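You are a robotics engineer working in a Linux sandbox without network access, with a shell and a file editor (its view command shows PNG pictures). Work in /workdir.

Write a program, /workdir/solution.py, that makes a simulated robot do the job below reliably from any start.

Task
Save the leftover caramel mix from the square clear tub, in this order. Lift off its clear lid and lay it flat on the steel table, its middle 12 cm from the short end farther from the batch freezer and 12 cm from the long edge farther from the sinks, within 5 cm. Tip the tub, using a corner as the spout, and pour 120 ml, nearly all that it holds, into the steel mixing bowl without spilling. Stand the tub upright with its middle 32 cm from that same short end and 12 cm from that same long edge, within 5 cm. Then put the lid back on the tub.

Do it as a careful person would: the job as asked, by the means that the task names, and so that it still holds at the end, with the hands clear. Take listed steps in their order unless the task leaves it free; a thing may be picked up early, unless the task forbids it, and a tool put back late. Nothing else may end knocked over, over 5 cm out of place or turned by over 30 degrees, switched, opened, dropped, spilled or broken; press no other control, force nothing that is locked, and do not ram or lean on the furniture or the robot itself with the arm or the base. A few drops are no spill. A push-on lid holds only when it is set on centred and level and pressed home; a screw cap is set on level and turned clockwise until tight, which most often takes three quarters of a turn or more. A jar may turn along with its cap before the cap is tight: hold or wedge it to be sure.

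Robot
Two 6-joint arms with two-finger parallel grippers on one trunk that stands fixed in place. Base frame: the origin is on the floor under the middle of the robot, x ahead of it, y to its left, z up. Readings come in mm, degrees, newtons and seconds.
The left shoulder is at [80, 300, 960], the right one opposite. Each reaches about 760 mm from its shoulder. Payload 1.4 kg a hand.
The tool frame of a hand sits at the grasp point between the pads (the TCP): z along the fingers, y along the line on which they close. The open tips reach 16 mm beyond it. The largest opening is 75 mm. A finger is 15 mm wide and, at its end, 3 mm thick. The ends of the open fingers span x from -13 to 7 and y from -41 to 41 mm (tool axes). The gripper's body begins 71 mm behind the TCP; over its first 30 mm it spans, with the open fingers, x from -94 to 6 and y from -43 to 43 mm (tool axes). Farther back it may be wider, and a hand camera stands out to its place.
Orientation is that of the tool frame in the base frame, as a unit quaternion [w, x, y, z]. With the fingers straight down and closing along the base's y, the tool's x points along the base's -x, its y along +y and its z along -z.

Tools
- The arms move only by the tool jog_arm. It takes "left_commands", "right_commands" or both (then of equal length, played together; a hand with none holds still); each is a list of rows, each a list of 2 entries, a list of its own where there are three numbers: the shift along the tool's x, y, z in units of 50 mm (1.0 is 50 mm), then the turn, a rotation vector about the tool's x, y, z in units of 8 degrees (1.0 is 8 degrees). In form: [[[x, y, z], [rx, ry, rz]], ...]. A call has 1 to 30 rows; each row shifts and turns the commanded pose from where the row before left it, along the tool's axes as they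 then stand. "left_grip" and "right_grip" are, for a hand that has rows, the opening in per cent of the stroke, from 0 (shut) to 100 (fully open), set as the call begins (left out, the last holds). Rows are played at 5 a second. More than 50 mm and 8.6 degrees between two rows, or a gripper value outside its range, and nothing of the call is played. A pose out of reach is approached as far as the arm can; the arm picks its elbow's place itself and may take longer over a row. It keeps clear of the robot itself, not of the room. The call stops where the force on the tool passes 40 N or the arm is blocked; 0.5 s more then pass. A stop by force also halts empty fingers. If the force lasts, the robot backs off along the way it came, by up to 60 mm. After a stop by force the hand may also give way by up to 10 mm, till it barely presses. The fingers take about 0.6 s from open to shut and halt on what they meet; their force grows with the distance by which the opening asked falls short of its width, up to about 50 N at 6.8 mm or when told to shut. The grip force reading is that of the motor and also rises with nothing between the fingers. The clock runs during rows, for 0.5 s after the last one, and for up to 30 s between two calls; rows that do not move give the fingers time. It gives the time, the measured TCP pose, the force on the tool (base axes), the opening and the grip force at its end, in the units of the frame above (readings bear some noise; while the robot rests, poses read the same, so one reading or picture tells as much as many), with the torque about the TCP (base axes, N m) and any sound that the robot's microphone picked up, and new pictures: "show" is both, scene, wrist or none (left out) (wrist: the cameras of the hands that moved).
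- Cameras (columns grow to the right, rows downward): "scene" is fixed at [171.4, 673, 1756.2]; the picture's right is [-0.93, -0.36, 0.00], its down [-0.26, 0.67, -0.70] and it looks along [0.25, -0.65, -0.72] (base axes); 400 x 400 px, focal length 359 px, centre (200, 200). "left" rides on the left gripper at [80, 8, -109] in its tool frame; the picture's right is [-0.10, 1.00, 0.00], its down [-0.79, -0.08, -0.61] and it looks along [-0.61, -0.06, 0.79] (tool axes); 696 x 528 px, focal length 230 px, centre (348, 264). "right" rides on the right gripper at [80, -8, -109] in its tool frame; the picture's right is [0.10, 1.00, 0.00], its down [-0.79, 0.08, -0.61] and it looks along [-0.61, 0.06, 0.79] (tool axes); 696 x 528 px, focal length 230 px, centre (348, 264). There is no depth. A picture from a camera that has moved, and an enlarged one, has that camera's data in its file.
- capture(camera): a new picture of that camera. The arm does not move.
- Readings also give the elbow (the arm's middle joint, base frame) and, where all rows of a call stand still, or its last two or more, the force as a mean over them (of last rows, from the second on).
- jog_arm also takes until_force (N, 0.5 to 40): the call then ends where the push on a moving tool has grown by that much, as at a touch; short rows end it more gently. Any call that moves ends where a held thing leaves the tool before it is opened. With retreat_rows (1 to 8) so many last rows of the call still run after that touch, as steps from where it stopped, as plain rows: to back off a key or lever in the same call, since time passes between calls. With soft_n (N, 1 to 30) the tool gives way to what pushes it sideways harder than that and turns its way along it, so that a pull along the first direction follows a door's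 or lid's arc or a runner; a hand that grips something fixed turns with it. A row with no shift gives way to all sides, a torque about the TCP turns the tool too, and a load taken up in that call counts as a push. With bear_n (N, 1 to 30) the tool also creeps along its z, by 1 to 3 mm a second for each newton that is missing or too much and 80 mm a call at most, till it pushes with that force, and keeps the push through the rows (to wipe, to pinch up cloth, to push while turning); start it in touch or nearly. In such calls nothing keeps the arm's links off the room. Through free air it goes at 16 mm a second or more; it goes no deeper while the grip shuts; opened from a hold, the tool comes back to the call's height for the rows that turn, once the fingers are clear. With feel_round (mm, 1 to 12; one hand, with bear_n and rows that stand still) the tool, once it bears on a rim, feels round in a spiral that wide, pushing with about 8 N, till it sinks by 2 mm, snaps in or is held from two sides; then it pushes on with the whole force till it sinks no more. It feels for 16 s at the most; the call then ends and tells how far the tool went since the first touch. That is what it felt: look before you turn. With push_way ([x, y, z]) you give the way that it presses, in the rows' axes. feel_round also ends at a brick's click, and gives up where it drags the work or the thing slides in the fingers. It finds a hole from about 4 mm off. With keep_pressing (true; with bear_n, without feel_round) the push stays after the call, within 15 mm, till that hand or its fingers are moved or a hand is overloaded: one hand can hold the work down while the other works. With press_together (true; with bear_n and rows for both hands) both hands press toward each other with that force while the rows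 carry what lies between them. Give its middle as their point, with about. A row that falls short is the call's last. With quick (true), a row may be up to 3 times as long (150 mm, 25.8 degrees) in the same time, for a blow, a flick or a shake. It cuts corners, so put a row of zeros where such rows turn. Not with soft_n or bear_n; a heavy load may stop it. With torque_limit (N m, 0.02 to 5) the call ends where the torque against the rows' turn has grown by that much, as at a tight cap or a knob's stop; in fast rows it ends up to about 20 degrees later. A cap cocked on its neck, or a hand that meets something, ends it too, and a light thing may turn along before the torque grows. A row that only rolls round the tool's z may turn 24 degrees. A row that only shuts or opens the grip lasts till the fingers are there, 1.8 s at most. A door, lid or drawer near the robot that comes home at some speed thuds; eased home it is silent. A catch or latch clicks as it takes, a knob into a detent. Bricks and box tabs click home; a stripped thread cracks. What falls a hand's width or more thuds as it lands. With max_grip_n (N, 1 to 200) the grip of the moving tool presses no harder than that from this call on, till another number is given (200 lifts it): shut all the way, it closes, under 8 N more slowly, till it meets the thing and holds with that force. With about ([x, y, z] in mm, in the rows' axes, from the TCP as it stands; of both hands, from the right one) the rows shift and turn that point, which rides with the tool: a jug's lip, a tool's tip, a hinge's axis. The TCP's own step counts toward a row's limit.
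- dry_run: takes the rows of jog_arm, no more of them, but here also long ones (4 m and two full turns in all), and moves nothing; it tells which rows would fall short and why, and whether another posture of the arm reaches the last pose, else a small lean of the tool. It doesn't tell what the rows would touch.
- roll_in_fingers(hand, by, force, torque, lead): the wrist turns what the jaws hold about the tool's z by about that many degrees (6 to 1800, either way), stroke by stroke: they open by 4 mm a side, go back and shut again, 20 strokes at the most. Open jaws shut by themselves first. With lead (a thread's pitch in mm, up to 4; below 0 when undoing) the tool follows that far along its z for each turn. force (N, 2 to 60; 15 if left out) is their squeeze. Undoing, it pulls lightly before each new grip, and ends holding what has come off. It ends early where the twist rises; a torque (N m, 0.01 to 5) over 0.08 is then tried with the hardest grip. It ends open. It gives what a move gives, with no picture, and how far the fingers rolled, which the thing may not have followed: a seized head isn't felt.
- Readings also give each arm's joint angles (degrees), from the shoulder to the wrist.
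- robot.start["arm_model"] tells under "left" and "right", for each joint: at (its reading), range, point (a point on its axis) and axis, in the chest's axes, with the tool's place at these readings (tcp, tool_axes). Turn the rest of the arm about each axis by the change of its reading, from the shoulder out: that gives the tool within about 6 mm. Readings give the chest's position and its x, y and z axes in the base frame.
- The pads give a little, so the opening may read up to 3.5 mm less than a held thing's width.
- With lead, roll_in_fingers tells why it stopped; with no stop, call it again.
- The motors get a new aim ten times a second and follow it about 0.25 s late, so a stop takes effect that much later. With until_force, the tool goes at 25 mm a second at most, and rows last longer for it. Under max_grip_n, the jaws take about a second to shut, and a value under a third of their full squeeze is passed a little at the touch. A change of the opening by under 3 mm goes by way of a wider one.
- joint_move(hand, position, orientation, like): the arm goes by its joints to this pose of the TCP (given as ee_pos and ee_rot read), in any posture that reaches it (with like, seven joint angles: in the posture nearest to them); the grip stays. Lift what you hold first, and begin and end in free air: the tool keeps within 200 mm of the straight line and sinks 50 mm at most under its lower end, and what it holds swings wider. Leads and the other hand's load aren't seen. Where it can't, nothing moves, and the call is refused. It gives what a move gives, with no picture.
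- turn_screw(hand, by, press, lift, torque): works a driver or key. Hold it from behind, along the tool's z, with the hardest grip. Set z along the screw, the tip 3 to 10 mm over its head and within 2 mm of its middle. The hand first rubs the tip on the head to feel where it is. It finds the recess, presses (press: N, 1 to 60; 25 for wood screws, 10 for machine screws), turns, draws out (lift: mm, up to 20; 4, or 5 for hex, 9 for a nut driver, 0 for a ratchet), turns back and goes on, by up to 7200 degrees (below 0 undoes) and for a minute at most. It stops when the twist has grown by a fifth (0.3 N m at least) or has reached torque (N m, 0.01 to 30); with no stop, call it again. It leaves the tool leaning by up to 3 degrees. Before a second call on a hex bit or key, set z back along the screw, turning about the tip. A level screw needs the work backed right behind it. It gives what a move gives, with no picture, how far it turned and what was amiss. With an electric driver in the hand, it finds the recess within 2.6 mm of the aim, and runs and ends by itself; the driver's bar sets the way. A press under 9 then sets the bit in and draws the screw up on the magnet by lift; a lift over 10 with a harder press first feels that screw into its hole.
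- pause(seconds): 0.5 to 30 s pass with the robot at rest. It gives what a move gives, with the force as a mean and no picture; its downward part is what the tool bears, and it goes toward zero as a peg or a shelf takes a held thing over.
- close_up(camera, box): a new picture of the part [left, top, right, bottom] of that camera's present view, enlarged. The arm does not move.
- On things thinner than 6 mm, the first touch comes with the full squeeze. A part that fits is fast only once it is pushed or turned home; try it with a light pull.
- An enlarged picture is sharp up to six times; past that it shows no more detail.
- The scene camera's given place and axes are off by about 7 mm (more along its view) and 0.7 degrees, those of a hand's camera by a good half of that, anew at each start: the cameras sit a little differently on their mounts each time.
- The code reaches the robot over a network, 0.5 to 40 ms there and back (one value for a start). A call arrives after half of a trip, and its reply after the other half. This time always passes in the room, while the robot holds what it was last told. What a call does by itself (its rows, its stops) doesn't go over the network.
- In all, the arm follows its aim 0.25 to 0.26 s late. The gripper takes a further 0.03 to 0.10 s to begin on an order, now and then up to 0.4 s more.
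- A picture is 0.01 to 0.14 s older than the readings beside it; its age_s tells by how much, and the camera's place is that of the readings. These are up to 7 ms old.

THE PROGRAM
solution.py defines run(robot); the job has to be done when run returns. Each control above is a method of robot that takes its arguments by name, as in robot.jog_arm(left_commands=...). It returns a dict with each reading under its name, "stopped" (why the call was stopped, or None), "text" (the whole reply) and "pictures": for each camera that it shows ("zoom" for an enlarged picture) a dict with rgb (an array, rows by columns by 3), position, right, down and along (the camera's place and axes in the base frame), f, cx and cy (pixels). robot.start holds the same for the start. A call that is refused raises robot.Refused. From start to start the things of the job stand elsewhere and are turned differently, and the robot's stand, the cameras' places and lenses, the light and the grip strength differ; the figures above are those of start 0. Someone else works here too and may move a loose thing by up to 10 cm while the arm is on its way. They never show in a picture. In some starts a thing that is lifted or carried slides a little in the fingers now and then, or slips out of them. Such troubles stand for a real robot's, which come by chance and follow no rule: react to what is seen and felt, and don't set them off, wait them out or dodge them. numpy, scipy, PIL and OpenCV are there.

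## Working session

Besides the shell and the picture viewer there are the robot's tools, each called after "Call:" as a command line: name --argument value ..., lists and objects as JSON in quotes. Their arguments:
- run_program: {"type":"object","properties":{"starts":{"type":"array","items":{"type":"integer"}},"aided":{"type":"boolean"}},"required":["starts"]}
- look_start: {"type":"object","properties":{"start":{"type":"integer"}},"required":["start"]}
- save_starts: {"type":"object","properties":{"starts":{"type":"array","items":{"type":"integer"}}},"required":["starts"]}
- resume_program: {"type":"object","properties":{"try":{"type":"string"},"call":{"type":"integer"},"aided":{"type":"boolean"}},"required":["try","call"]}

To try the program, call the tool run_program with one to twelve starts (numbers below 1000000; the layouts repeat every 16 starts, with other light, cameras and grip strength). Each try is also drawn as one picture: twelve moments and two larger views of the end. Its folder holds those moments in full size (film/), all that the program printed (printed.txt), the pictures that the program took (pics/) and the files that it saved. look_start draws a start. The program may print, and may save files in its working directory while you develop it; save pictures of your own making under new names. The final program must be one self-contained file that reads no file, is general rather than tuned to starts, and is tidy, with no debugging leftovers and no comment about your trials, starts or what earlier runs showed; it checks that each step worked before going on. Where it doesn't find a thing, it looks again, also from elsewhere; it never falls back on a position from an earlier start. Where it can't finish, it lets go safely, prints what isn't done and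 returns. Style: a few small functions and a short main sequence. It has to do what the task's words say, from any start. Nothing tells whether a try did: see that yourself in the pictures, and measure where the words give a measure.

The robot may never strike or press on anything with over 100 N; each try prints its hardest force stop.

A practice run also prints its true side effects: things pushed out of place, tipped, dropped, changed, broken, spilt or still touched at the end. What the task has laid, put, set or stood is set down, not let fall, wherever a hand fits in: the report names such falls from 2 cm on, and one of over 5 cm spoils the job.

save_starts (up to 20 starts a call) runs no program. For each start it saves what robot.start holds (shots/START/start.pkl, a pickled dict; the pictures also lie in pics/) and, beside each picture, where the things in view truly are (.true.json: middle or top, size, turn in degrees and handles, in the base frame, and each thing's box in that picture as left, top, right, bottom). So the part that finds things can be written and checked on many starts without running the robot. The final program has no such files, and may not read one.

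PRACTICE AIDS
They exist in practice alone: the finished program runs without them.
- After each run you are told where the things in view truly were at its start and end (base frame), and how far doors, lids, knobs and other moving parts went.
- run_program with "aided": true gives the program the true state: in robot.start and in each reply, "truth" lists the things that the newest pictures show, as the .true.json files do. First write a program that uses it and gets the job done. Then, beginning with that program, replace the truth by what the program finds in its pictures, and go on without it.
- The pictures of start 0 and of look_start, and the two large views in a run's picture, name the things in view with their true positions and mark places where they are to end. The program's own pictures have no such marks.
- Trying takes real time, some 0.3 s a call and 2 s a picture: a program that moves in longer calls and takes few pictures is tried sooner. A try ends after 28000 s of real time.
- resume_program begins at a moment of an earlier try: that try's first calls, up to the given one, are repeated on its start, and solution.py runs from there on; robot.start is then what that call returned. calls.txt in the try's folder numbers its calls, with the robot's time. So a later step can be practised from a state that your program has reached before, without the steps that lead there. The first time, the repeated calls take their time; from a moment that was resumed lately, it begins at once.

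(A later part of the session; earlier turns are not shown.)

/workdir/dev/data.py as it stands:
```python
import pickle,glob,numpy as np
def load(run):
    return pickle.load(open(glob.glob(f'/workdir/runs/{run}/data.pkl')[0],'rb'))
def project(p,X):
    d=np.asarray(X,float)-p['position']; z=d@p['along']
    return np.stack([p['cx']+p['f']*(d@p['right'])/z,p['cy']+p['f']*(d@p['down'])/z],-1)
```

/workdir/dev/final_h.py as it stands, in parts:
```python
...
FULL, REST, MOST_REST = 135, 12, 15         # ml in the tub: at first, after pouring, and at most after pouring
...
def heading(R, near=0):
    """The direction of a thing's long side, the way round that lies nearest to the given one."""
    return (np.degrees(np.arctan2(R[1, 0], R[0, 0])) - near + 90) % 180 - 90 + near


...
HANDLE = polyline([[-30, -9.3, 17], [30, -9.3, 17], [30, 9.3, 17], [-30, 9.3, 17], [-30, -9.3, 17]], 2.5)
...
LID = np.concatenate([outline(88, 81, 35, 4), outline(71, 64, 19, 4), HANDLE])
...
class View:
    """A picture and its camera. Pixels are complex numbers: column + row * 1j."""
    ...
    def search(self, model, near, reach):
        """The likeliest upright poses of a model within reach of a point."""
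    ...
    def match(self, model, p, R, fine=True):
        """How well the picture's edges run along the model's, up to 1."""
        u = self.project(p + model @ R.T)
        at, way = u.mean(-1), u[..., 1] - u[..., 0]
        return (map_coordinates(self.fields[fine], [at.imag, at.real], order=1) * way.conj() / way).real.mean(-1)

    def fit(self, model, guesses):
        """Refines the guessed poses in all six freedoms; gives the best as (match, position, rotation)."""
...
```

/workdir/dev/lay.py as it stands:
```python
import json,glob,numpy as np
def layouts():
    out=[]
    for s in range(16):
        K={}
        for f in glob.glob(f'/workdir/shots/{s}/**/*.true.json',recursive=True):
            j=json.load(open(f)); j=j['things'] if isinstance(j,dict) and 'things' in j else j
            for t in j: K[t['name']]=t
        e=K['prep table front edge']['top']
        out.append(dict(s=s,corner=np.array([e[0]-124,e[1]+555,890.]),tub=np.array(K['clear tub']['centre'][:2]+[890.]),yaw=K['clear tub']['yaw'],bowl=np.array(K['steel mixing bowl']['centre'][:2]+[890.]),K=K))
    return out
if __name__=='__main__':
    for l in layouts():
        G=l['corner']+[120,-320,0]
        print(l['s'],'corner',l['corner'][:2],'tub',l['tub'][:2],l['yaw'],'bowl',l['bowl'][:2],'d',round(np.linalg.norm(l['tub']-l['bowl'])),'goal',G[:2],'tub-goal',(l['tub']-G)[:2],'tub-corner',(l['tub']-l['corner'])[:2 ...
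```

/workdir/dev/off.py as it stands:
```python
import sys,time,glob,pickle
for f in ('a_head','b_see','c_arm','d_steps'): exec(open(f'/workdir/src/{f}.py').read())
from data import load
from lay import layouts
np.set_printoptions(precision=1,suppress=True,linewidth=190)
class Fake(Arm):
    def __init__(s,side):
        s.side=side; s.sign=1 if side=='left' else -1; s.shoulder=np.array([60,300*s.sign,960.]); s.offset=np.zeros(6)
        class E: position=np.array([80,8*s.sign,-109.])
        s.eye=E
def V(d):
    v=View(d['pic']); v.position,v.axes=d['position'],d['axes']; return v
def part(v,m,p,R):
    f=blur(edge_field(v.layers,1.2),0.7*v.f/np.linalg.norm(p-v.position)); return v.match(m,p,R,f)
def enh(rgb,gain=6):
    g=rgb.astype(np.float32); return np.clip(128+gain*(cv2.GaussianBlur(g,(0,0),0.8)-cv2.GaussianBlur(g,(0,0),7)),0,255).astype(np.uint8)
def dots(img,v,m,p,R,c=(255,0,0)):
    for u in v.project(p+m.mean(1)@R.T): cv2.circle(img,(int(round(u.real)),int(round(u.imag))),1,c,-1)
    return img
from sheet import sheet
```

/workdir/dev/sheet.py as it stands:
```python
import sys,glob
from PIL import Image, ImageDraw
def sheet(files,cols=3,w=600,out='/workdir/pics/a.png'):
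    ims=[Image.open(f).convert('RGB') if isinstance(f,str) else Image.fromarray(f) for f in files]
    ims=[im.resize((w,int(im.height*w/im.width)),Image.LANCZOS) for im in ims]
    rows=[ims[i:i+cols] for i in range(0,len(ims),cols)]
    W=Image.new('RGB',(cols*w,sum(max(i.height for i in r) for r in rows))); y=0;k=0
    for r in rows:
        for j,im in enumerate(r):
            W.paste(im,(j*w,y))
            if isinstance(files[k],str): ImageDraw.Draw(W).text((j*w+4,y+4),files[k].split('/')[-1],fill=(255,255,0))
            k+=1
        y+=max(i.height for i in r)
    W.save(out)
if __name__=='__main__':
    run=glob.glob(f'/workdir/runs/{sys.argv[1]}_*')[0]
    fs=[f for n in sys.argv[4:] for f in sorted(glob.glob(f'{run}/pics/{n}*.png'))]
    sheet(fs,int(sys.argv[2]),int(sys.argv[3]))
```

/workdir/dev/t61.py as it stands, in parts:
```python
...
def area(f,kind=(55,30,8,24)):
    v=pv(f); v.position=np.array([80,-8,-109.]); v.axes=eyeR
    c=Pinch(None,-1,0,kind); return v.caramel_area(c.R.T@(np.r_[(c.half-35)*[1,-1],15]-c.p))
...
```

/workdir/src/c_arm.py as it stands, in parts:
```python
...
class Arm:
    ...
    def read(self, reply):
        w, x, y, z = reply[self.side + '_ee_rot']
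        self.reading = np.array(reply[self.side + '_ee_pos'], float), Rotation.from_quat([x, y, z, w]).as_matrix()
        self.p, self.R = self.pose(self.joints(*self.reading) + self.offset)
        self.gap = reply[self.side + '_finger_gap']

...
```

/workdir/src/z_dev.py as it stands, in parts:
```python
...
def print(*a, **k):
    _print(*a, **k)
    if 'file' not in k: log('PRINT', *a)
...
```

```bash
cd /workdir/dev && cat kin.py | cut -c1-220
```

```text
"""Whole job on ideal joints with true places in the place of seeing: finds gaps in reach."""
exec(open('/workdir/dev/off.py').read())
import traceback,collections
from multiprocessing import Pool
L=layouts()
class Robot:
    class Refused(Exception): pass
    def pause(s,**k): pass
class K(Arm):
    def __init__(s,side,offset):
        Fake.__init__(s,side); s.offset=offset; s.robot=Robot(); s.picked,s.doubted=None,np.zeros(3); s.gap=17
        s.aim=s.pose(np.multiply(PARK,[s.sign,1,1,1,1,1])+offset); s.p,s.R=s.aim; s.low=99
    def settle(s): pass
    def follow(s,poses,step=30,turn_step=6,**k):
        way=[s.aim]
        for g in poses: way+=between(way[-1],g,step,turn_step)
        if poses and s.room(*way[1:])<min(-2,s.room(way[0])-0.5):
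            q=np.array([s.joints(*w) for w in way])-s.offset; m=np.minimum(q-LOW,HIGH-q); i,j=np.unravel_index(m.argmin(),m.shape)
            who='.'.join(f.name for f in traceback.extract_stack()[:-1] if f.name not in('move','shift','swing','posture'))
            raise Trouble(f"{who.split('one.')[-1].replace('attempt.','')} {s.side} joint {j} {'end' if i==len(way)-1 else 'mid'}|{q[i].round()} {way[-1][0].round()}")
        s.aim=way[-1]; s.p,s.R=s.aim; return True
    def lower(s,p,R):
        for h in (64,48,36,24): s.move(*s.raised((p,R),h))
        s.move(p+UP*12,R); s.move(p+UP*4,R); return True
W={}
def find(arm,name,model,*places,**k):
    arm.swing(*viewpoint(arm,places[0]+model.mean((0,1))*0.8,340,0)); p,R=W[name]
    return p+np.r_[W['rng'].normal(0,4,2),0]+W['sh']*(arm.sign<0),turn('z',heading(R)+W['rng'].normal(0,1))
def confirm(arm,model,thing): return thing[0]+np.r_[W['rng'].normal(0,3,2),0],thing[1]
def watch(arm,tub): arm.posture(PARK); return lambda:None
def spot(arm,model,near): return W['bowl'][0]+W['sh'],np.eye(3)
def caramel_left(p): W['n']+=1; return 25 if W['n']<W['tips'] else 10
def lid_offset(*a): return 1
def mv(p,ok):
    for _ in range(200):
        a,r=W['rng'].uniform(0,6.28),W['rng'].uniform(25,100); q=p+[r*np.cos(a),r*np.sin(a),0]
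        if ok(q): return q
    return p
_put,_stand,_slide,_take,_hold=put_lid,stand_tub,Job.slide,take_lid,hold_over_bowl
def take_lid(arm,lid,goal,tub):
    skew=lid_grasp(arm,lid,goal,tub)[1]; r=_take(arm,lid,goal,tub)
    if on_tub(lid[0]): W['tub']=W['tub'][0],turn('z',skew)@W['tub'][1]
    return r
def put_lid(arm,goal,lean):
    _put(arm,goal,lean); W['lid']=goal
def hold_over_bowl(pinch,bowl):
    if W['mode']=='bowl2' and not W.get('done'): W['done']=1; W['bowl']=mv(W['bowl'][0],lambda q:q[0]>W['c'][0]+70 and apart(q,W['tub'][0])>225),np.eye(3)
    return _hold(pinch,bowl)
def stand_tub(pinch,goal,bowl):
    arm=pinch.arm; lo=arm.lower
    def lower(p,R): W['R']=R; return lo(p,R)
    arm.lower=lower
    try: place=_stand(pinch,goal,bowl)
    finally: del arm.lower
    W['tub']=place-W['sh']+np.r_[W['rng'].normal(0,7,2),0],W['R']@pinch.R.T@turn('z',90*pinch.quarter+W['rng'].normal(0,4))
    if W['mode']=='lid': W['lid']=mv(W['lid'][0],lambda q:q[0]>W['c'][0]+60 and q[1]<W['c'][1]-60 and apart(q,place)>168),turn('z',W['rng'].normal(0,10))
    return place
def slide(s,by,angle): W['slides']=W.get('slides',0)+1; _slide(s,by,angle); W['tub']=slid(W['tub'],by,angle)
Job.slide=slide
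def one(a):
    k,mode=a; rng=np.random.default_rng(k); l=L[k%16]; j=Job.__new__(Job); W.clear(); out=[]
    globals()['print']=lambda *a:out.append(a[0])
    j.left,j.right=(K(s,np.r_[0,0,0,rng.uniform(-7,7,3)]) for s in ('left','right'))
    tub=l['tub'],turn('z',l['yaw']); W.update(rng=rng,mode=mode,tub=tub,bowl=(l['bowl'].copy(),np.eye(3)),n=0,tips=rng.integers(1,4),c=l['corner'],sh=np.r_[rng.normal(0,11,2),rng.normal(0,4)])
    if mode=='tub': W['tub']=tub=mv(tub[0],lambda q:q[0]>l['corner'][0]+70 and apart(q,l['bowl'])>225),turn('z',rng.normal(0,10))@tub[1]
    if mode=='bowl': W['bowl']=mv(l['bowl'],lambda q:q[0]>l['corner'][0]+70 and apart(q,tub[0])>225),np.eye(3)
    W['lid']=tub[0]+SEAT,tub[1]
    j.tub,j.lid,j.bowl,j.corner,j.pinch,j.shift,j.caramel=tub,W['lid'],l['bowl'].copy(),l['corner']+np.r_[rng.normal(0,5,2),0],None,np.zeros(3),FULL
    steps=[j.lay_lid,j.empty_tub,j.place_tub,j.close_tub]
    while steps and j.attempt(steps[0]): steps.pop(0)
    j.withdraw(); del globals()['print']
    return k,steps[0].__name__ if steps else '',out,W.get('slides',0)
if __name__=='__main__':
    n=int(sys.argv[1])
    with Pool(2) as P:
        for mode in sys.argv[2:]:
            R=P.map(one,[(k,mode) for k in range(n)],4); print('slides',np.bincount([r[3] for r in R])); R=[r[:3] for r in R]
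            print('==',mode,'failed',[(k,k%16,f) for k,f,_ in R if f],'with trouble',sum(bool(o) for _,_,o in R),'of',n)
            C=collections.defaultdict(list)
            for k,_,o in R:
                for t in o: C[t.split('|')[0]].append((k,t.split('|')[-1]))
            for t,v in sorted(C.items(),key=lambda x:-len(x[1])): print('  ',len(set(k for k,_ in v)),t[9:],'layouts',sorted(set(k%16 for k,_ in v)),v[0] if '[' in v[0][1] else v[0][0])
```

```bash
cd /workdir/dev && sed -i 's/^def lid_offset(\*a): return 1/def lid_offset(*a): return np.zeros(3)\ndef pool_area(p): return 20000/; s/^    steps=\[j.lay_lid/    j.lifts=j.missing=0; j.lead=np.array([3,0,0])\n    steps=[j.lay_lid/; s/s.gap=17$/s.gap=s.width=17/' kin.py && time timeout 240 python3 kin.py 160 none lid tub 2>&1 | tail -24 | cut -c1-220
```

```text
slides [72 88]
== none failed [] with trouble 0 of 160
slides [72 88]
== lid failed [] with trouble 0 of 160
slides [99 56  5]
== tub failed [] with trouble 1 of 160
   1 the tub is out of reach layouts [4] 52
real	1m12.778s
user	2m21.862s
sys	0m0.096s
```

Call:
run_program --starts '[1040,1041,1042,1043,1044,1045,1046,1047,1048,1049,1057,1073]'

```text
start 1040: the program ran to its end; ended at 215 s after 161 calls; force stops 0; side effects: none; picture: runs/091_start1040/film.png
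truly, at the start (base frame, mm): pan lid middle [514.0, 12.0, 996.0], turned -8.0 degrees; prep table front edge top [504.0, -135.0, 890.0], turned -90.0 degrees; clear tub middle [514.0, 12.0, 940.0], turned -9.0 degrees; steel mixing bowl middle [530.0, -240.0, 952.0], turned -90.0 degrees; ice cream scoop middle [675.0, 260.0, 903.0], turned -86.0 degrees
truly, at the end (base frame, mm): pan lid middle [506.0, 101.0, 996.0], turned -22.0 degrees; prep table front edge top [504.0, -135.0, 890.0], turned -90.0 degrees; clear tub middle [506.0, 102.0, 940.0], turned -22.0 degrees; steel mixing bowl middle [530.0, -240.0, 952.0], turned -90.0 degrees
truly, parts that move: kitchen scale tare button slides from 0 (shut) to 2 (open) mm: -0 at the start, -0 to -0 on the way, -0 at the end
Done.

start 1041: the program ran to its end; ended at 250 s after 181 calls; force stops 0; side effects: none; picture: runs/091_start1041/film.png
truly, at the start (base frame, mm): pan lid middle [594.0, 71.0, 996.0], turned -178.0 degrees; prep table front edge top [654.0, -85.0, 890.0], turned -90.0 degrees; clear tub middle [594.0, 71.0, 940.0], turned -178.0 degrees; steel mixing bowl middle [639.0, -260.0, 952.0], turned -83.0 degrees; ice cream scoop middle [825.0, 310.0, 903.0], turned -86.0 degrees
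truly, at the end (base frame, mm): pan lid middle [620.0, 143.0, 996.0], turned 161.0 degrees; prep table front edge top [654.0, -85.0, 890.0], turned -90.0 degrees; clear tub middle [621.0, 144.0, 940.0], turned 161.0 degrees; steel mixing bowl middle [639.0, -260.0, 952.0], turned -83.0 degrees
Trouble: the left arm stopped: stopped in row 7 (left hand): the held thing left the tool; the commanded pose is now the measured one
Done.

start 1042: the program ran to its end; ended at 316 s after 249 calls; force stops 0; side effects: none; picture: runs/091_start1042/film.png
truly, at the start (base frame, mm): pan lid middle [509.0, -10.0, 996.0], turned -178.0 degrees; prep table front edge top [504.0, -135.0, 890.0], turned -90.0 degrees; clear tub middle [509.0, -10.0, 940.0], turned -178.0 degrees; steel mixing bowl middle [530.0, -240.0, 952.0], turned -90.0 degrees; ice cream scoop middle [675.0, 260.0, 903.0], turned -86.0 degrees
truly, at the end (base frame, mm): pan lid middle [511.0, 101.0, 996.0], turned 158.0 degrees; prep table front edge top [504.0, -135.0, 890.0], turned -90.0 degrees; clear tub middle [511.0, 102.0, 940.0], turned 158.0 degrees; steel mixing bowl middle [530.0, -240.0, 952.0], turned -90.0 degrees
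truly, parts that move: kitchen scale tare button slides from 0 (shut) to 2 (open) mm: -0 at the start, -0 to -0 on the way, -0 at the end
Trouble: the left hand missed its hold
Done.

start 1043: the program ran to its end; ended at 201 s after 148 calls; force stops 0; side effects: none; picture: runs/091_start1043/film.png
truly, at the start (base frame, mm): pan lid middle [560.0, 54.0, 996.0], turned 175.0 degrees; prep table front edge top [454.0, -135.0, 890.0], turned -90.0 degrees; clear tub middle [560.0, 54.0, 940.0], turned 175.0 degrees; steel mixing bowl middle [440.0, -279.0, 952.0], turned -89.0 degrees; ice cream scoop middle [625.0, 260.0, 903.0], turned -86.0 degrees
truly, at the end (base frame, mm): pan lid middle [463.0, 105.0, 996.0], turned 160.0 degrees; prep table front edge top [454.0, -135.0, 890.0], turned -90.0 degrees; clear tub middle [462.0, 106.0, 940.0], turned 160.0 degrees; steel mixing bowl middle [440.0, -279.0, 952.0], turned -89.0 degrees
truly, parts that move: kitchen scale tare button slides from 0 (shut) to 2 (open) mm: -0 at the start, -0 to -0 on the way, -0 at the end
Done.

start 1044: the program ran to its end; ended at 268 s after 209 calls; force stops 0; side effects: none; picture: runs/091_start1044/film.png
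truly, at the start (base frame, mm): pan lid middle [589.0, -56.0, 996.0], turned -10.0 degrees; prep table front edge top [604.0, -135.0, 890.0], turned -90.0 degrees; clear tub middle [589.0, -56.0, 940.0], turned -10.0 degrees; steel mixing bowl middle [586.0, -355.0, 952.0], turned 5.0 degrees; ice cream scoop middle [775.0, 260.0, 903.0], turned -86.0 degrees
truly, at the end (base frame, mm): pan lid middle [589.0, 104.0, 996.0], turned -19.0 degrees; prep table front edge top [604.0, -135.0, 890.0], turned -90.0 degrees; clear tub middle [588.0, 104.0, 940.0], turned -19.0 degrees; steel mixing bowl middle [586.0, -355.0, 952.0], turned 5.0 degrees
truly, parts that move: kitchen scale tare button slides from 0 (shut) to 2 (open) mm: -0 at the start, -0 to -0 on the way, -0 at the end
Done.

start 1045: the program ran to its end; ended at 185 s after 140 calls; force stops 0; side effects: none; picture: runs/091_start1045/film.png
truly, at the start (base frame, mm): pan lid middle [558.0, 53.0, 996.0], turned 4.0 degrees; prep table front edge top [454.0, -135.0, 890.0], turned -90.0 degrees; clear tub middle [558.0, 53.0, 940.0], turned 4.0 degrees; steel mixing bowl middle [439.0, -251.0, 952.0], turned -7.0 degrees; ice cream scoop middle [625.0, 260.0, 903.0], turned -86.0 degrees
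truly, at the end (base frame, mm): pan lid middle [467.0, 102.0, 996.0], turned -21.0 degrees; prep table front edge top [454.0, -135.0, 890.0], turned -90.0 degrees; clear tub middle [465.0, 103.0, 940.0], turned -21.0 degrees; steel mixing bowl middle [439.0, -251.0, 952.0], turned -7.0 degrees
truly, parts that move: kitchen scale tare button slides from 0 (shut) to 2 (open) mm: -0 at the start, -0 to -0 on the way, -0 at the end
Done.

start 1046: the program ran to its end; ended at 286 s after 223 calls; force stops 0; side effects: none; picture: runs/091_start1046/film.png
truly, at the start (base frame, mm): pan lid middle [430.0, -33.0, 996.0], turned 172.0 degrees; prep table front edge top [454.0, -185.0, 890.0], turned -90.0 degrees; clear tub middle [430.0, -33.0, 940.0], turned 172.0 degrees; steel mixing bowl middle [442.0, -298.0, 952.0], turned -91.0 degrees; ice cream scoop middle [625.0, 210.0, 903.0], turned -86.0 degrees
truly, at the end (base frame, mm): pan lid middle [447.0, 53.0, 996.0], turned 159.0 degrees; prep table front edge top [454.0, -185.0, 890.0], turned -90.0 degrees; clear tub middle [446.0, 53.0, 940.0], turned 159.0 degrees; steel mixing bowl middle [442.0, -298.0, 952.0], turned -91.0 degrees
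truly, parts that move: kitchen scale tare button slides from 0 (shut) to 2 (open) mm: -0 at the start, -0 to -0 on the way, -0 at the end
Trouble: the left hand missed its hold
Trouble: the left arm stopped: stopped in row 8 (left hand): the held thing left the tool; the commanded pose is now the measured one
Done.

start 1047: the program ran to its end; ended at 182 s after 143 calls; force stops 0; side effects: none; picture: runs/091_start1047/film.png
truly, at the start (base frame, mm): pan lid middle [452.0, 83.0, 996.0], turned 173.0 degrees; prep table front edge top [504.0, -85.0, 890.0], turned -90.0 degrees; clear tub middle [452.0, 83.0, 940.0], turned 173.0 degrees; steel mixing bowl middle [485.0, -267.0, 952.0], turned 95.0 degrees; ice cream scoop middle [675.0, 310.0, 903.0], turned -86.0 degrees
truly, at the end (base frame, mm): pan lid middle [514.0, 150.0, 996.0], turned 161.0 degrees; prep table front edge top [504.0, -85.0, 890.0], turned -90.0 degrees; clear tub middle [513.0, 152.0, 940.0], turned 161.0 degrees; steel mixing bowl middle [485.0, -267.0, 952.0], turned 95.0 degrees
truly, parts that move: kitchen scale tare button slides from 0 (shut) to 2 (open) mm: -0 at the start, -0 to -0 on the way, -0 at the end
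Done.

start 1048: the program ran to its end; ended at 219 s after 160 calls; force stops 0; side effects: none; picture: runs/091_start1048/film.png
truly, at the start (base frame, mm): pan lid middle [614.0, 4.0, 996.0], turned 91.0 degrees; prep table front edge top [604.0, -135.0, 890.0], turned -90.0 degrees; clear tub middle [614.0, 4.0, 940.0], turned 91.0 degrees; steel mixing bowl middle [595.0, -320.0, 952.0], turned -87.0 degrees; ice cream scoop middle [775.0, 260.0, 903.0], turned -86.0 degrees
truly, at the end (base frame, mm): pan lid middle [593.0, 108.0, 996.0], turned 160.0 degrees; prep table front edge top [604.0, -135.0, 890.0], turned -90.0 degrees; clear tub middle [593.0, 110.0, 940.0], turned 160.0 degrees; steel mixing bowl middle [595.0, -320.0, 952.0], turned -87.0 degrees
truly, parts that move: kitchen scale tare button slides from 0 (shut) to 2 (open) mm: -0 at the start, -0 to -0 on the way, -0 at the end
Done.

start 1049: the program ran to its end; ended at 238 s after 176 calls; force stops 0; side effects: none; picture: runs/091_start1049/film.png
truly, at the start (base frame, mm): pan lid middle [555.0, -7.0, 996.0], turned -174.0 degrees; prep table front edge top [504.0, -135.0, 890.0], turned -90.0 degrees; clear tub middle [555.0, -7.0, 940.0], turned -174.0 degrees; steel mixing bowl middle [495.0, -253.0, 952.0], turned 179.0 degrees; ice cream scoop middle [675.0, 260.0, 903.0], turned -86.0 degrees
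truly, at the end (base frame, mm): pan lid middle [515.0, 99.0, 996.0], turned 154.0 degrees; prep table front edge top [504.0, -135.0, 890.0], turned -90.0 degrees; clear tub middle [514.0, 101.0, 940.0], turned 154.0 degrees; steel mixing bowl middle [495.0, -253.0, 952.0], turned 179.0 degrees
truly, parts that move: kitchen scale tare button slides from 0 (shut) to 2 (open) mm: -0 at the start, -0 to -0 on the way, -0 at the end
Done.

start 1057: the program ran to its end; ended at 211 s after 155 calls; force stops 0; side effects: none; picture: runs/091_start1057/film.png
truly, at the start (base frame, mm): pan lid middle [594.0, 71.0, 996.0], turned -178.0 degrees; prep table front edge top [654.0, -85.0, 890.0], turned -90.0 degrees; clear tub middle [594.0, 71.0, 940.0], turned -178.0 degrees; steel mixing bowl middle [639.0, -260.0, 952.0], turned -83.0 degrees; ice cream scoop middle [825.0, 310.0, 903.0], turned -86.0 degrees
truly, at the end (base frame, mm): pan lid middle [642.0, 131.0, 996.0], turned 166.0 degrees; prep table front edge top [654.0, -85.0, 890.0], turned -90.0 degrees; clear tub middle [643.0, 131.0, 940.0], turned 166.0 degrees; steel mixing bowl middle [639.0, -260.0, 952.0], turned -83.0 degrees
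truly, parts that move: kitchen scale tare button slides from 0 (shut) to 2 (open) mm: -0 at the start, -0 to -0 on the way, -0 at the end
Done.

start 1073: the program ran to its end; ended at 233 s after 164 calls; force stops 0; side effects: none; picture: runs/091_start1073/film.png
truly, at the start (base frame, mm): pan lid middle [594.0, 71.0, 996.0], turned -178.0 degrees; prep table front edge top [654.0, -85.0, 890.0], turned -90.0 degrees; clear tub middle [594.0, 71.0, 940.0], turned -178.0 degrees; steel mixing bowl middle [639.0, -260.0, 952.0], turned -83.0 degrees; ice cream scoop middle [825.0, 310.0, 903.0], turned -86.0 degrees
truly, at the end (base frame, mm): pan lid middle [641.0, 129.0, 996.0], turned 160.0 degrees; prep table front edge top [654.0, -85.0, 890.0], turned -90.0 degrees; clear tub middle [640.0, 129.0, 940.0], turned 160.0 degrees; steel mixing bowl middle [639.0, -260.0, 952.0], turned -83.0 degrees
truly, parts that move: kitchen scale tare button slides from 0 (shut) to 2 (open) mm: -0 at the start, -0 to -0 on the way, -0 at the end
Done.
```

```bash
cd /workdir/dev && python3 chk.py 091 >/dev/null && cp ../pics/a.png ../pics/c091_lid.png && cat > rest.py <<'E'
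exec(open('t61.py').read().split("for d in sorted")[0])
for d in sorted(glob.glob(f'/workdir/runs/{sys.argv[1]}_*')):
    A=[area(f) for f in sorted(glob.glob(d+'/pics/*_right.png')) if int(f.split('/')[-1][:3])>40]
    print(d[-4:],'lift',[round(a) for a in A if a>9000],'rest ml',[round(FULL*(a/7450)**1.4) for a in A if a<=9000])
E
python3 rest.py 091
```

```text
1040 lift [22310, 22855] rest ml [11]
1041 lift [21308, 21715] rest ml [22, 14]
1042 lift [21423, 21151] rest ml [10]
1043 lift [20848, 20779] rest ml [20, 12]
1044 lift [19233, 19011] rest ml [10]
1045 lift [21096, 21927] rest ml [9]
1046 lift [18169, 19684] rest ml [9]
1047 lift [22687, 22369] rest ml [10]
1048 lift [21593, 23052] rest ml [10]
1049 lift [21758, 21731] rest ml [15, 14]
1057 lift [22081, 22726] rest ml [9]
1073 lift [21307, 20737] rest ml [17, 15]
```

View /workdir/pics/c091_lid.png

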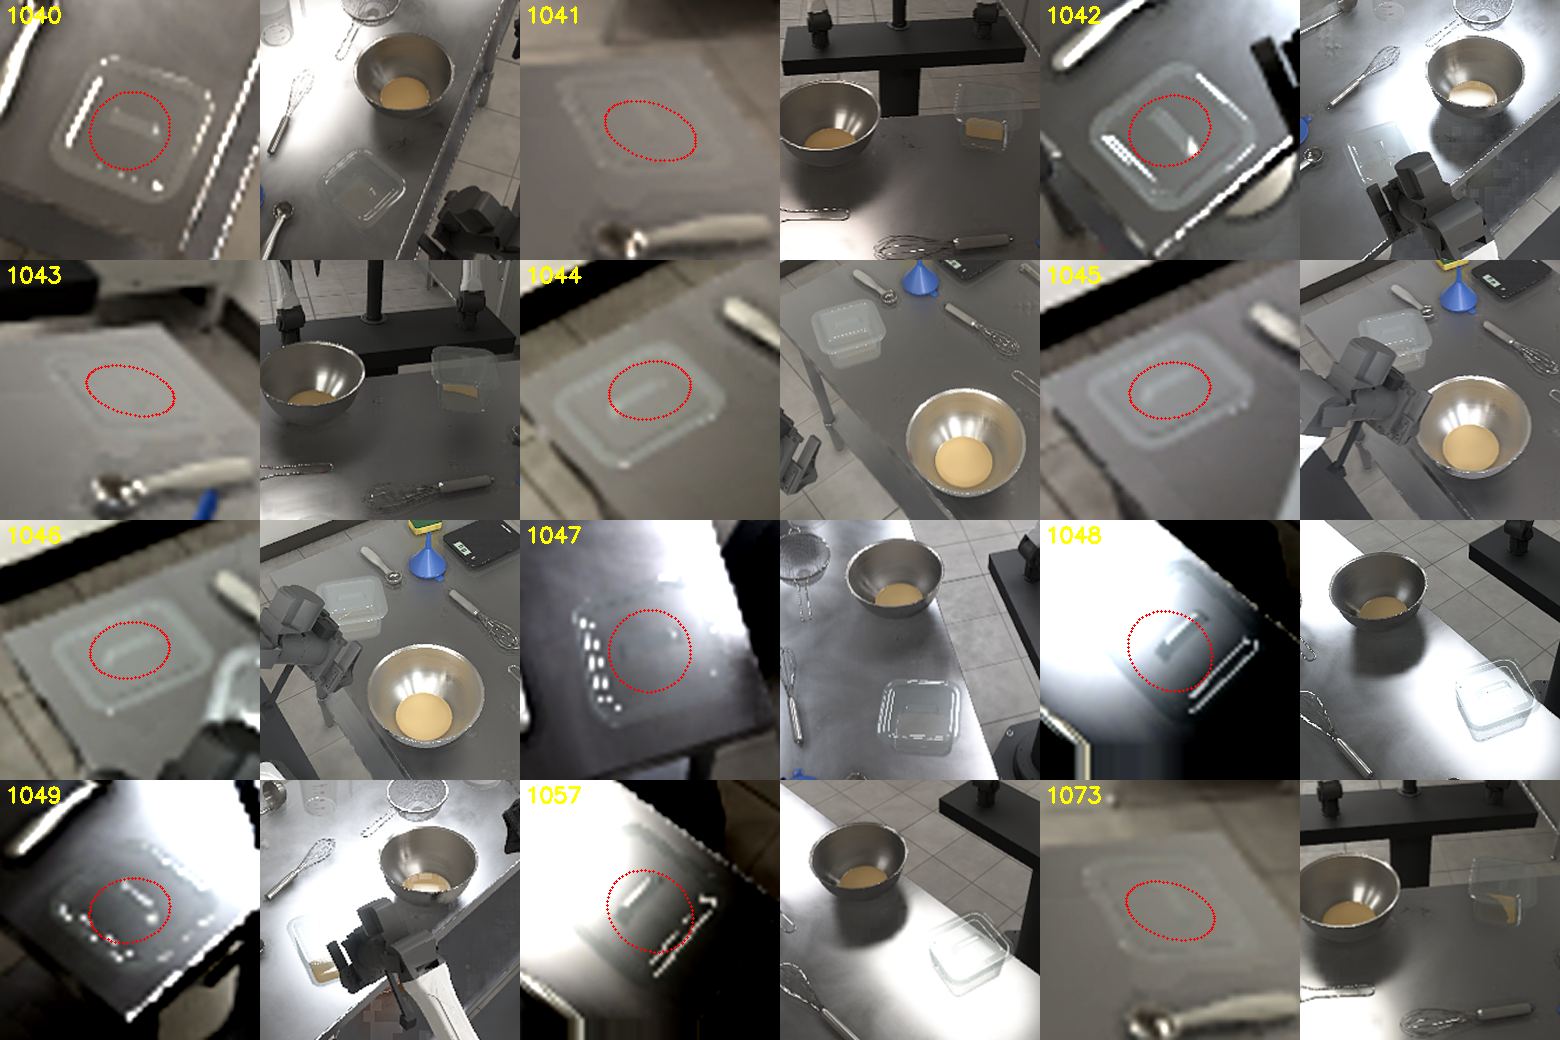

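Call:
run_program --starts '[1050,1051,1052,1053,1054,1055,1060,1062,1064,1065,1089,1096]'

```text
start 1050: the program ran to its end; ended at 181 s after 141 calls; force stops 0; side effects: none; picture: runs/092_start1050/film.png
truly, at the start (base frame, mm): pan lid middle [470.0, 3.0, 996.0], turned 1.0 degrees; prep table front edge top [504.0, -135.0, 890.0], turned -90.0 degrees; clear tub middle [470.0, 3.0, 940.0], turned 1.0 degrees; steel mixing bowl middle [490.0, -293.0, 952.0], turned 173.0 degrees; ice cream scoop middle [675.0, 260.0, 903.0], turned -86.0 degrees
truly, at the end (base frame, mm): pan lid middle [504.0, 101.0, 996.0], turned -20.0 degrees; prep table front edge top [504.0, -135.0, 890.0], turned -90.0 degrees; clear tub middle [502.0, 100.0, 940.0], turned -20.0 degrees; steel mixing bowl middle [490.0, -293.0, 952.0], turned 173.0 degrees
truly, parts that move: kitchen scale tare button slides from 0 (shut) to 2 (open) mm: -0 at the start, -0 to -0 on the way, -0 at the end
Done.

start 1051: the program ran to its end; ended at 183 s after 141 calls; force stops 0; side effects: none; picture: runs/092_start1051/film.png
truly, at the start (base frame, mm): pan lid middle [458.0, 20.0, 996.0], turned 4.0 degrees; prep table front edge top [504.0, -135.0, 890.0], turned -90.0 degrees; clear tub middle [458.0, 20.0, 940.0], turned 4.0 degrees; steel mixing bowl middle [530.0, -240.0, 952.0], turned -90.0 degrees; ice cream scoop middle [675.0, 260.0, 903.0], turned -86.0 degrees
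truly, at the end (base frame, mm): pan lid middle [504.0, 102.0, 996.0], turned -21.0 degrees; prep table front edge top [504.0, -135.0, 890.0], turned -90.0 degrees; clear tub middle [503.0, 103.0, 940.0], turned -21.0 degrees; steel mixing bowl middle [530.0, -240.0, 952.0], turned -90.0 degrees
truly, parts that move: kitchen scale tare button slides from 0 (shut) to 2 (open) mm: -0 at the start, -0 to -0 on the way, -0 at the end
Done.

start 1052: the program ran to its end; ended at 331 s after 239 calls; force stops 0; side effects: none; picture: runs/092_start1052/film.png
truly, at the start (base frame, mm): pan lid middle [566.0, -16.0, 996.0], turned -82.0 degrees; prep table front edge top [504.0, -135.0, 890.0], turned -90.0 degrees; clear tub middle [566.0, -16.0, 940.0], turned -82.0 degrees; steel mixing bowl middle [490.0, -297.0, 952.0], turned -175.0 degrees; ice cream scoop middle [675.0, 260.0, 903.0], turned -86.0 degrees
truly, at the end (base frame, mm): pan lid middle [566.0, -17.0, 996.0], turned -81.0 degrees; prep table front edge top [504.0, -135.0, 890.0], turned -90.0 degrees; clear tub middle [567.0, -16.0, 940.0], turned -81.0 degrees; steel mixing bowl middle [490.0, -297.0, 952.0], turned -175.0 degrees
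Trouble: the left hand missed its hold
Trouble: the left hand missed its hold
Trouble: the left hand missed its hold
Trouble: the left hand missed its hold
Trouble: the left hand missed its hold
Trouble: the left hand missed its hold
Trouble: the left hand missed its hold
Trouble: the left hand missed its hold
Not done: lay the lid at its place on the table; pour the caramel into the bowl; stand the tub at its place; put the lid back on the tub

start 1053: the program ran to its end; ended at 221 s after 153 calls; force stops 0; side effects: none; picture: runs/092_start1053/film.png
truly, at the start (base frame, mm): pan lid middle [515.0, 88.0, 996.0], turned 175.0 degrees; prep table front edge top [454.0, -85.0, 890.0], turned -90.0 degrees; clear tub middle [515.0, 88.0, 940.0], turned 175.0 degrees; steel mixing bowl middle [445.0, -277.0, 952.0], turned 178.0 degrees; ice cream scoop middle [625.0, 310.0, 903.0], turned -86.0 degrees
truly, at the end (base frame, mm): pan lid middle [469.0, 156.0, 996.0], turned 152.0 degrees; prep table front edge top [454.0, -85.0, 890.0], turned -90.0 degrees; clear tub middle [469.0, 157.0, 940.0], turned 152.0 degrees; steel mixing bowl middle [445.0, -277.0, 952.0], turned 178.0 degrees
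truly, parts that move: kitchen scale tare button slides from 0 (shut) to 2 (open) mm: -0 at the start, -0 to -0 on the way, -0 at the end
Done.

start 1054: the program ran to its end; ended at 217 s after 164 calls; force stops 0; side effects: none; picture: runs/092_start1054/film.png
truly, at the start (base frame, mm): pan lid middle [459.0, -5.0, 996.0], turned 175.0 degrees; prep table front edge top [504.0, -135.0, 890.0], turned -90.0 degrees; clear tub middle [459.0, -5.0, 940.0], turned 175.0 degrees; steel mixing bowl middle [530.0, -240.0, 952.0], turned -90.0 degrees; ice cream scoop middle [675.0, 260.0, 903.0], turned -86.0 degrees
truly, at the end (base frame, mm): pan lid middle [505.0, 118.0, 996.0], turned 162.0 degrees; prep table front edge top [504.0, -135.0, 890.0], turned -90.0 degrees; clear tub middle [504.0, 117.0, 940.0], turned 162.0 degrees; steel mixing bowl middle [530.0, -240.0, 952.0], turned -90.0 degrees
truly, parts that move: kitchen scale tare button slides from 0 (shut) to 2 (open) mm: -0 at the start, -0 to -0 on the way, -0 at the end
Done.

start 1055: the program ran to its end; ended at 186 s after 142 calls; force stops 0; side effects: none; picture: runs/092_start1055/film.png
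truly, at the start (base frame, mm): pan lid middle [617.0, 35.0, 996.0], turned -174.0 degrees; prep table front edge top [504.0, -135.0, 890.0], turned -90.0 degrees; clear tub middle [617.0, 35.0, 940.0], turned -174.0 degrees; steel mixing bowl middle [530.0, -240.0, 952.0], turned -90.0 degrees; ice cream scoop middle [675.0, 260.0, 903.0], turned -86.0 degrees
truly, at the end (base frame, mm): pan lid middle [497.0, 96.0, 996.0], turned 161.0 degrees; prep table front edge top [504.0, -135.0, 890.0], turned -90.0 degrees; clear tub middle [496.0, 97.0, 940.0], turned 161.0 degrees; steel mixing bowl middle [530.0, -240.0, 952.0], turned -90.0 degrees
truly, parts that move: kitchen scale tare button slides from 0 (shut) to 2 (open) mm: -0 at the start, -0 to -0 on the way, -0 at the end
Done.

start 1060: the program ran to its end; ended at 190 s after 141 calls; force stops 0; side effects: none; picture: runs/092_start1060/film.png
truly, at the start (base frame, mm): pan lid middle [589.0, -56.0, 996.0], turned -10.0 degrees; prep table front edge top [604.0, -135.0, 890.0], turned -90.0 degrees; clear tub middle [589.0, -56.0, 940.0], turned -10.0 degrees; steel mixing bowl middle [586.0, -355.0, 952.0], turned 5.0 degrees; ice cream scoop middle [775.0, 260.0, 903.0], turned -86.0 degrees
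truly, at the end (base frame, mm): pan lid middle [605.0, 103.0, 996.0], turned -20.0 degrees; prep table front edge top [604.0, -135.0, 890.0], turned -90.0 degrees; clear tub middle [605.0, 105.0, 940.0], turned -20.0 degrees; steel mixing bowl middle [586.0, -355.0, 952.0], turned 5.0 degrees
Done.

start 1062: the program ran to its end; ended at 215 s after 165 calls; force stops 0; side effects: none; picture: runs/092_start1062/film.png
truly, at the start (base frame, mm): pan lid middle [430.0, -33.0, 996.0], turned 172.0 degrees; prep table front edge top [454.0, -185.0, 890.0], turned -90.0 degrees; clear tub middle [430.0, -33.0, 940.0], turned 172.0 degrees; steel mixing bowl middle [442.0, -298.0, 952.0], turned -91.0 degrees; ice cream scoop middle [625.0, 210.0, 903.0], turned -86.0 degrees
truly, at the end (base frame, mm): pan lid middle [452.0, 54.0, 996.0], turned 158.0 degrees; prep table front edge top [454.0, -185.0, 890.0], turned -90.0 degrees; clear tub middle [451.0, 55.0, 940.0], turned 158.0 degrees; steel mixing bowl middle [442.0, -298.0, 952.0], turned -91.0 degrees
truly, parts that move: kitchen scale tare button slides from 0 (shut) to 2 (open) mm: -0 at the start, -0 to -0 on the way, -0 at the end
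Trouble: the left hand missed its hold
Done.

start 1064: the program ran to its end; ended at 304 s after 228 calls; force stops 0; side effects: none; picture: runs/092_start1064/film.png
truly, at the start (base frame, mm): pan lid middle [614.0, 4.0, 996.0], turned 91.0 degrees; prep table front edge top [604.0, -135.0, 890.0], turned -90.0 degrees; clear tub middle [614.0, 4.0, 940.0], turned 91.0 degrees; steel mixing bowl middle [595.0, -320.0, 952.0], turned -87.0 degrees; ice cream scoop middle [775.0, 260.0, 903.0], turned -86.0 degrees
truly, at the end (base frame, mm): pan lid middle [587.0, 102.0, 996.0], turned 162.0 degrees; prep table front edge top [604.0, -135.0, 890.0], turned -90.0 degrees; clear tub middle [587.0, 104.0, 940.0], turned 162.0 degrees; steel mixing bowl middle [595.0, -320.0, 952.0], turned -87.0 degrees
truly, parts that move: kitchen scale tare button slides from 0 (shut) to 2 (open) mm: -0 at the start, -0 to -0 on the way, -0 at the end
Done.

start 1065: the program ran to its end; ended at 224 s after 169 calls; force stops 0; side effects: none; picture: runs/092_start1065/film.png
truly, at the start (base frame, mm): pan lid middle [555.0, -7.0, 996.0], turned -174.0 degrees; prep table front edge top [504.0, -135.0, 890.0], turned -90.0 degrees; clear tub middle [555.0, -7.0, 940.0], turned -174.0 degrees; steel mixing bowl middle [495.0, -253.0, 952.0], turned 179.0 degrees; ice cream scoop middle [675.0, 260.0, 903.0], turned -86.0 degrees
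truly, at the end (base frame, mm): pan lid middle [504.0, 101.0, 996.0], turned 161.0 degrees; prep table front edge top [504.0, -135.0, 890.0], turned -90.0 degrees; clear tub middle [503.0, 103.0, 940.0], turned 161.0 degrees; steel mixing bowl middle [495.0, -253.0, 952.0], turned 179.0 degrees
truly, parts that move: kitchen scale tare button slides from 0 (shut) to 2 (open) mm: -0 at the start, -0 to -0 on the way, -0 at the end
Done.

start 1089: the program ran to its end; ended at 482 s after 380 calls; force stops 0; side effects: none; picture: runs/092_start1089/film.png
truly, at the start (base frame, mm): pan lid middle [594.0, 71.0, 996.0], turned -178.0 degrees; prep table front edge top [654.0, -85.0, 890.0], turned -90.0 degrees; clear tub middle [594.0, 71.0, 940.0], turned -178.0 degrees; steel mixing bowl middle [639.0, -260.0, 952.0], turned -83.0 degrees; ice cream scoop middle [825.0, 310.0, 903.0], turned -86.0 degrees
truly, at the end (base frame, mm): pan lid middle [645.0, 126.0, 996.0], turned 167.0 degrees; prep table front edge top [654.0, -85.0, 890.0], turned -90.0 degrees; clear tub middle [643.0, 126.0, 940.0], turned 167.0 degrees; steel mixing bowl middle [639.0, -260.0, 952.0], turned -83.0 degrees
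truly, parts that move: kitchen scale tare button slides from 0 (shut) to 2 (open) mm: -0 at the start, -0 to -0 on the way, -0 at the end
Trouble: the left arm stopped: stopped in row 8 (left hand): the held thing left the tool; the commanded pose is now the measured one
Done.

start 1096: the program ran to its end; ended at 197 s after 143 calls; force stops 0; side effects: none; picture: runs/092_start1096/film.png
truly, at the start (base frame, mm): pan lid middle [614.0, 4.0, 996.0], turned 91.0 degrees; prep table front edge top [604.0, -135.0, 890.0], turned -90.0 degrees; clear tub middle [614.0, 4.0, 940.0], turned 91.0 degrees; steel mixing bowl middle [595.0, -320.0, 952.0], turned -87.0 degrees; ice cream scoop middle [775.0, 260.0, 903.0], turned -86.0 degrees
truly, at the end (base frame, mm): pan lid middle [600.0, 98.0, 996.0], turned 159.0 degrees; prep table front edge top [604.0, -135.0, 890.0], turned -90.0 degrees; clear tub middle [602.0, 99.0, 940.0], turned 159.0 degrees; steel mixing bowl middle [595.0, -320.0, 952.0], turned -87.0 degrees
truly, parts that move: kitchen scale tare button slides from 0 (shut) to 2 (open) mm: -0 at the start, -0 to -0 on the way, -0 at the end
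Done.
```

```bash
cd /workdir && cmp solution.py dev/final_h.py && sed -n 17,62p runs/092_start1052/calls.txt | tr '\n' ';' ; ls runs/092_start1052/pics/*.png | xargs -n1 basename | tr '\n' ' '; cd dev; cat > t62.py <<'E'
exec(open('off.py').read())
import json
from PIL import Image
d='/workdir/runs/092_start1052'
fs=[f for f in sorted(glob.glob(d+'/pics/*_zoom.png'))][:8]
ims=[]
for f in fs:
    v=View(dict(json.load(open(f[:-3]+'json')),rgb=np.array(Image.open(f).convert('RGB'))))
    m,p,R=v.fit(LID,v.search(LID,np.array([566,-16,987.]),110)); print(f[-12:],v.position,round(m,2),round(v.match(HANDLE,p,R),2),p,round(heading(R,-80)))
    im=dots(enh(v.rgb,4),v,LID,p,R); cv2.putText(im,f[-12:],(5,22),0,0.7,(255,255,0),2); ims.append(im)
sheet(ims,3,520)
E
timeout 120 python3 t62.py
```

```text
17 22.5 s close_up;18 24.6 s jog_arm;19 24.6 s close_up;20 26.7 s jog_arm;21 26.7 s close_up;22 28.5 s jog_arm;23 29.7 s jog_arm;24 30.8 s jog_arm;25 31.7 s jog_arm;26 32.9 s jog_arm;27 33.6 s jog_arm;28 34.3 s jog_arm;29 36.0 s jog_arm;30 37.8 s jog_arm;31 40.1 s jog_arm;32 40.8 s jog_arm;33 44.6 s jog_arm;34 45.9 s jog_arm;35 49.2 s jog_arm;36 49.3 s close_up;37 49.8 s close_up;38 51.0 s close_up;39 53.6 s jog_arm;40 53.6 s close_up;41 54.3 s close_up;42 55.5 s close_up;43 58.2 s jog_arm;44 58.3 s close_up;45 58.9 s close_up;46 60.1 s close_up;47 63.3 s jog_arm;48 63.3 s close_up;49 65.5 s jog_arm;50 65.5 s close_up;51 67.4 s jog_arm;52 68.5 s jog_arm;53 69.4 s jog_arm;54 70.6 s jog_arm;55 71.3 s jog_arm;56 72.3 s jog_arm;57 73.2 s jog_arm;58 74.9 s jog_arm;59 76.6 s jog_arm;60 78.7 s jog_arm;61 79.5 s jog_arm;62 83.2 s jog_arm;000_left.png 000_right.png 000_scene.png 005_right.png 007_right.png 010_right.png 013_left.png 016_left.png 018_left.png 021_zoom.png 023_zoom.png 025_zoom.png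 044_zoom.png 045_zoom.png 046_zoom.png 049_zoom.png 050_zoom.png 051_zoom.png 054_zoom.png 055_zoom.png 056_zoom.png 059_zoom.png 061_zoom.png 079_zoom.png 080_zoom.png 082_zoom.png 084_zoom.png 085_zoom.png 086_zoom.png 089_zoom.png 090_zoom.png 091_zoom.png 094_zoom.png 096_zoom.png 113_zoom.png 114_zoom.png 115_zoom.png 118_zoom.png 119_zoom.png 120_zoom.png 123_zoom.png 124_zoom.png 125_zoom.png 127_zoom.png 130_zoom.png 146_zoom.png 147_zoom.png 148_zoom.png 151_zoom.png 152_zoom.png 153_zoom.png 155_zoom.png 156_zoom.png 157_zoom.png 160_zoom.png 162_zoom.png 179_zoom.png 180_zoom.png 181_zoom.png 183_zoom.png 184_zoom.png 185_zoom.png 188_zoom.png 189_zoom.png 190_zoom.png 192_zoom.png 194_zoom.png 212_zoom.png 213_zoom.png 214_zoom.png 217_zoom.png 218_zoom.png 219_zoom.png 221_zoom.png 222_zoom.png 223_zoom.png 225_zoom.png 227_zoom.png 246_zoom.png 247_zoom.png 248_zoom.png 250_zoom.png 251_zoom.png 252_zoom.png 255_zoom.png 256_zoom.png 257_zoom.png 259_zoom.png 261_zoom.png 021_zoom.png [ 343.   105.9 1151.8] 0.5 0.37 [613.3 -40.6 998. ] -73
023_zoom.png [ 328.3  118.4 1166.1] 0.45 0.42 [628.4 -58.4 990.8] -73
025_zoom.png [ 461.7  109.4 1097.1] 0.42 0.71 [ 649.2 -133.7  987. ] -167
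044_zoom.png [ 372.3   97.9 1123.5] 0.2 -0.04 [601.4 -28.8 985.7] -164
045_zoom.png [ 372.3   97.9 1123.5] 0.4 0.31 [600.3 -60.7 994.4] -73
046_zoom.png [ 372.3   97.9 1123.6] 0.22 -0.0 [596.4 -32.  988. ] -76
049_zoom.png [ 374.4  191.7 1128.4] 0.17 0.35 [493.1  67.2 986. ] -69
050_zoom.png [ 374.5  191.7 1128.4] 0.46 0.18 [617.4 -69.5 990.5] -75
```

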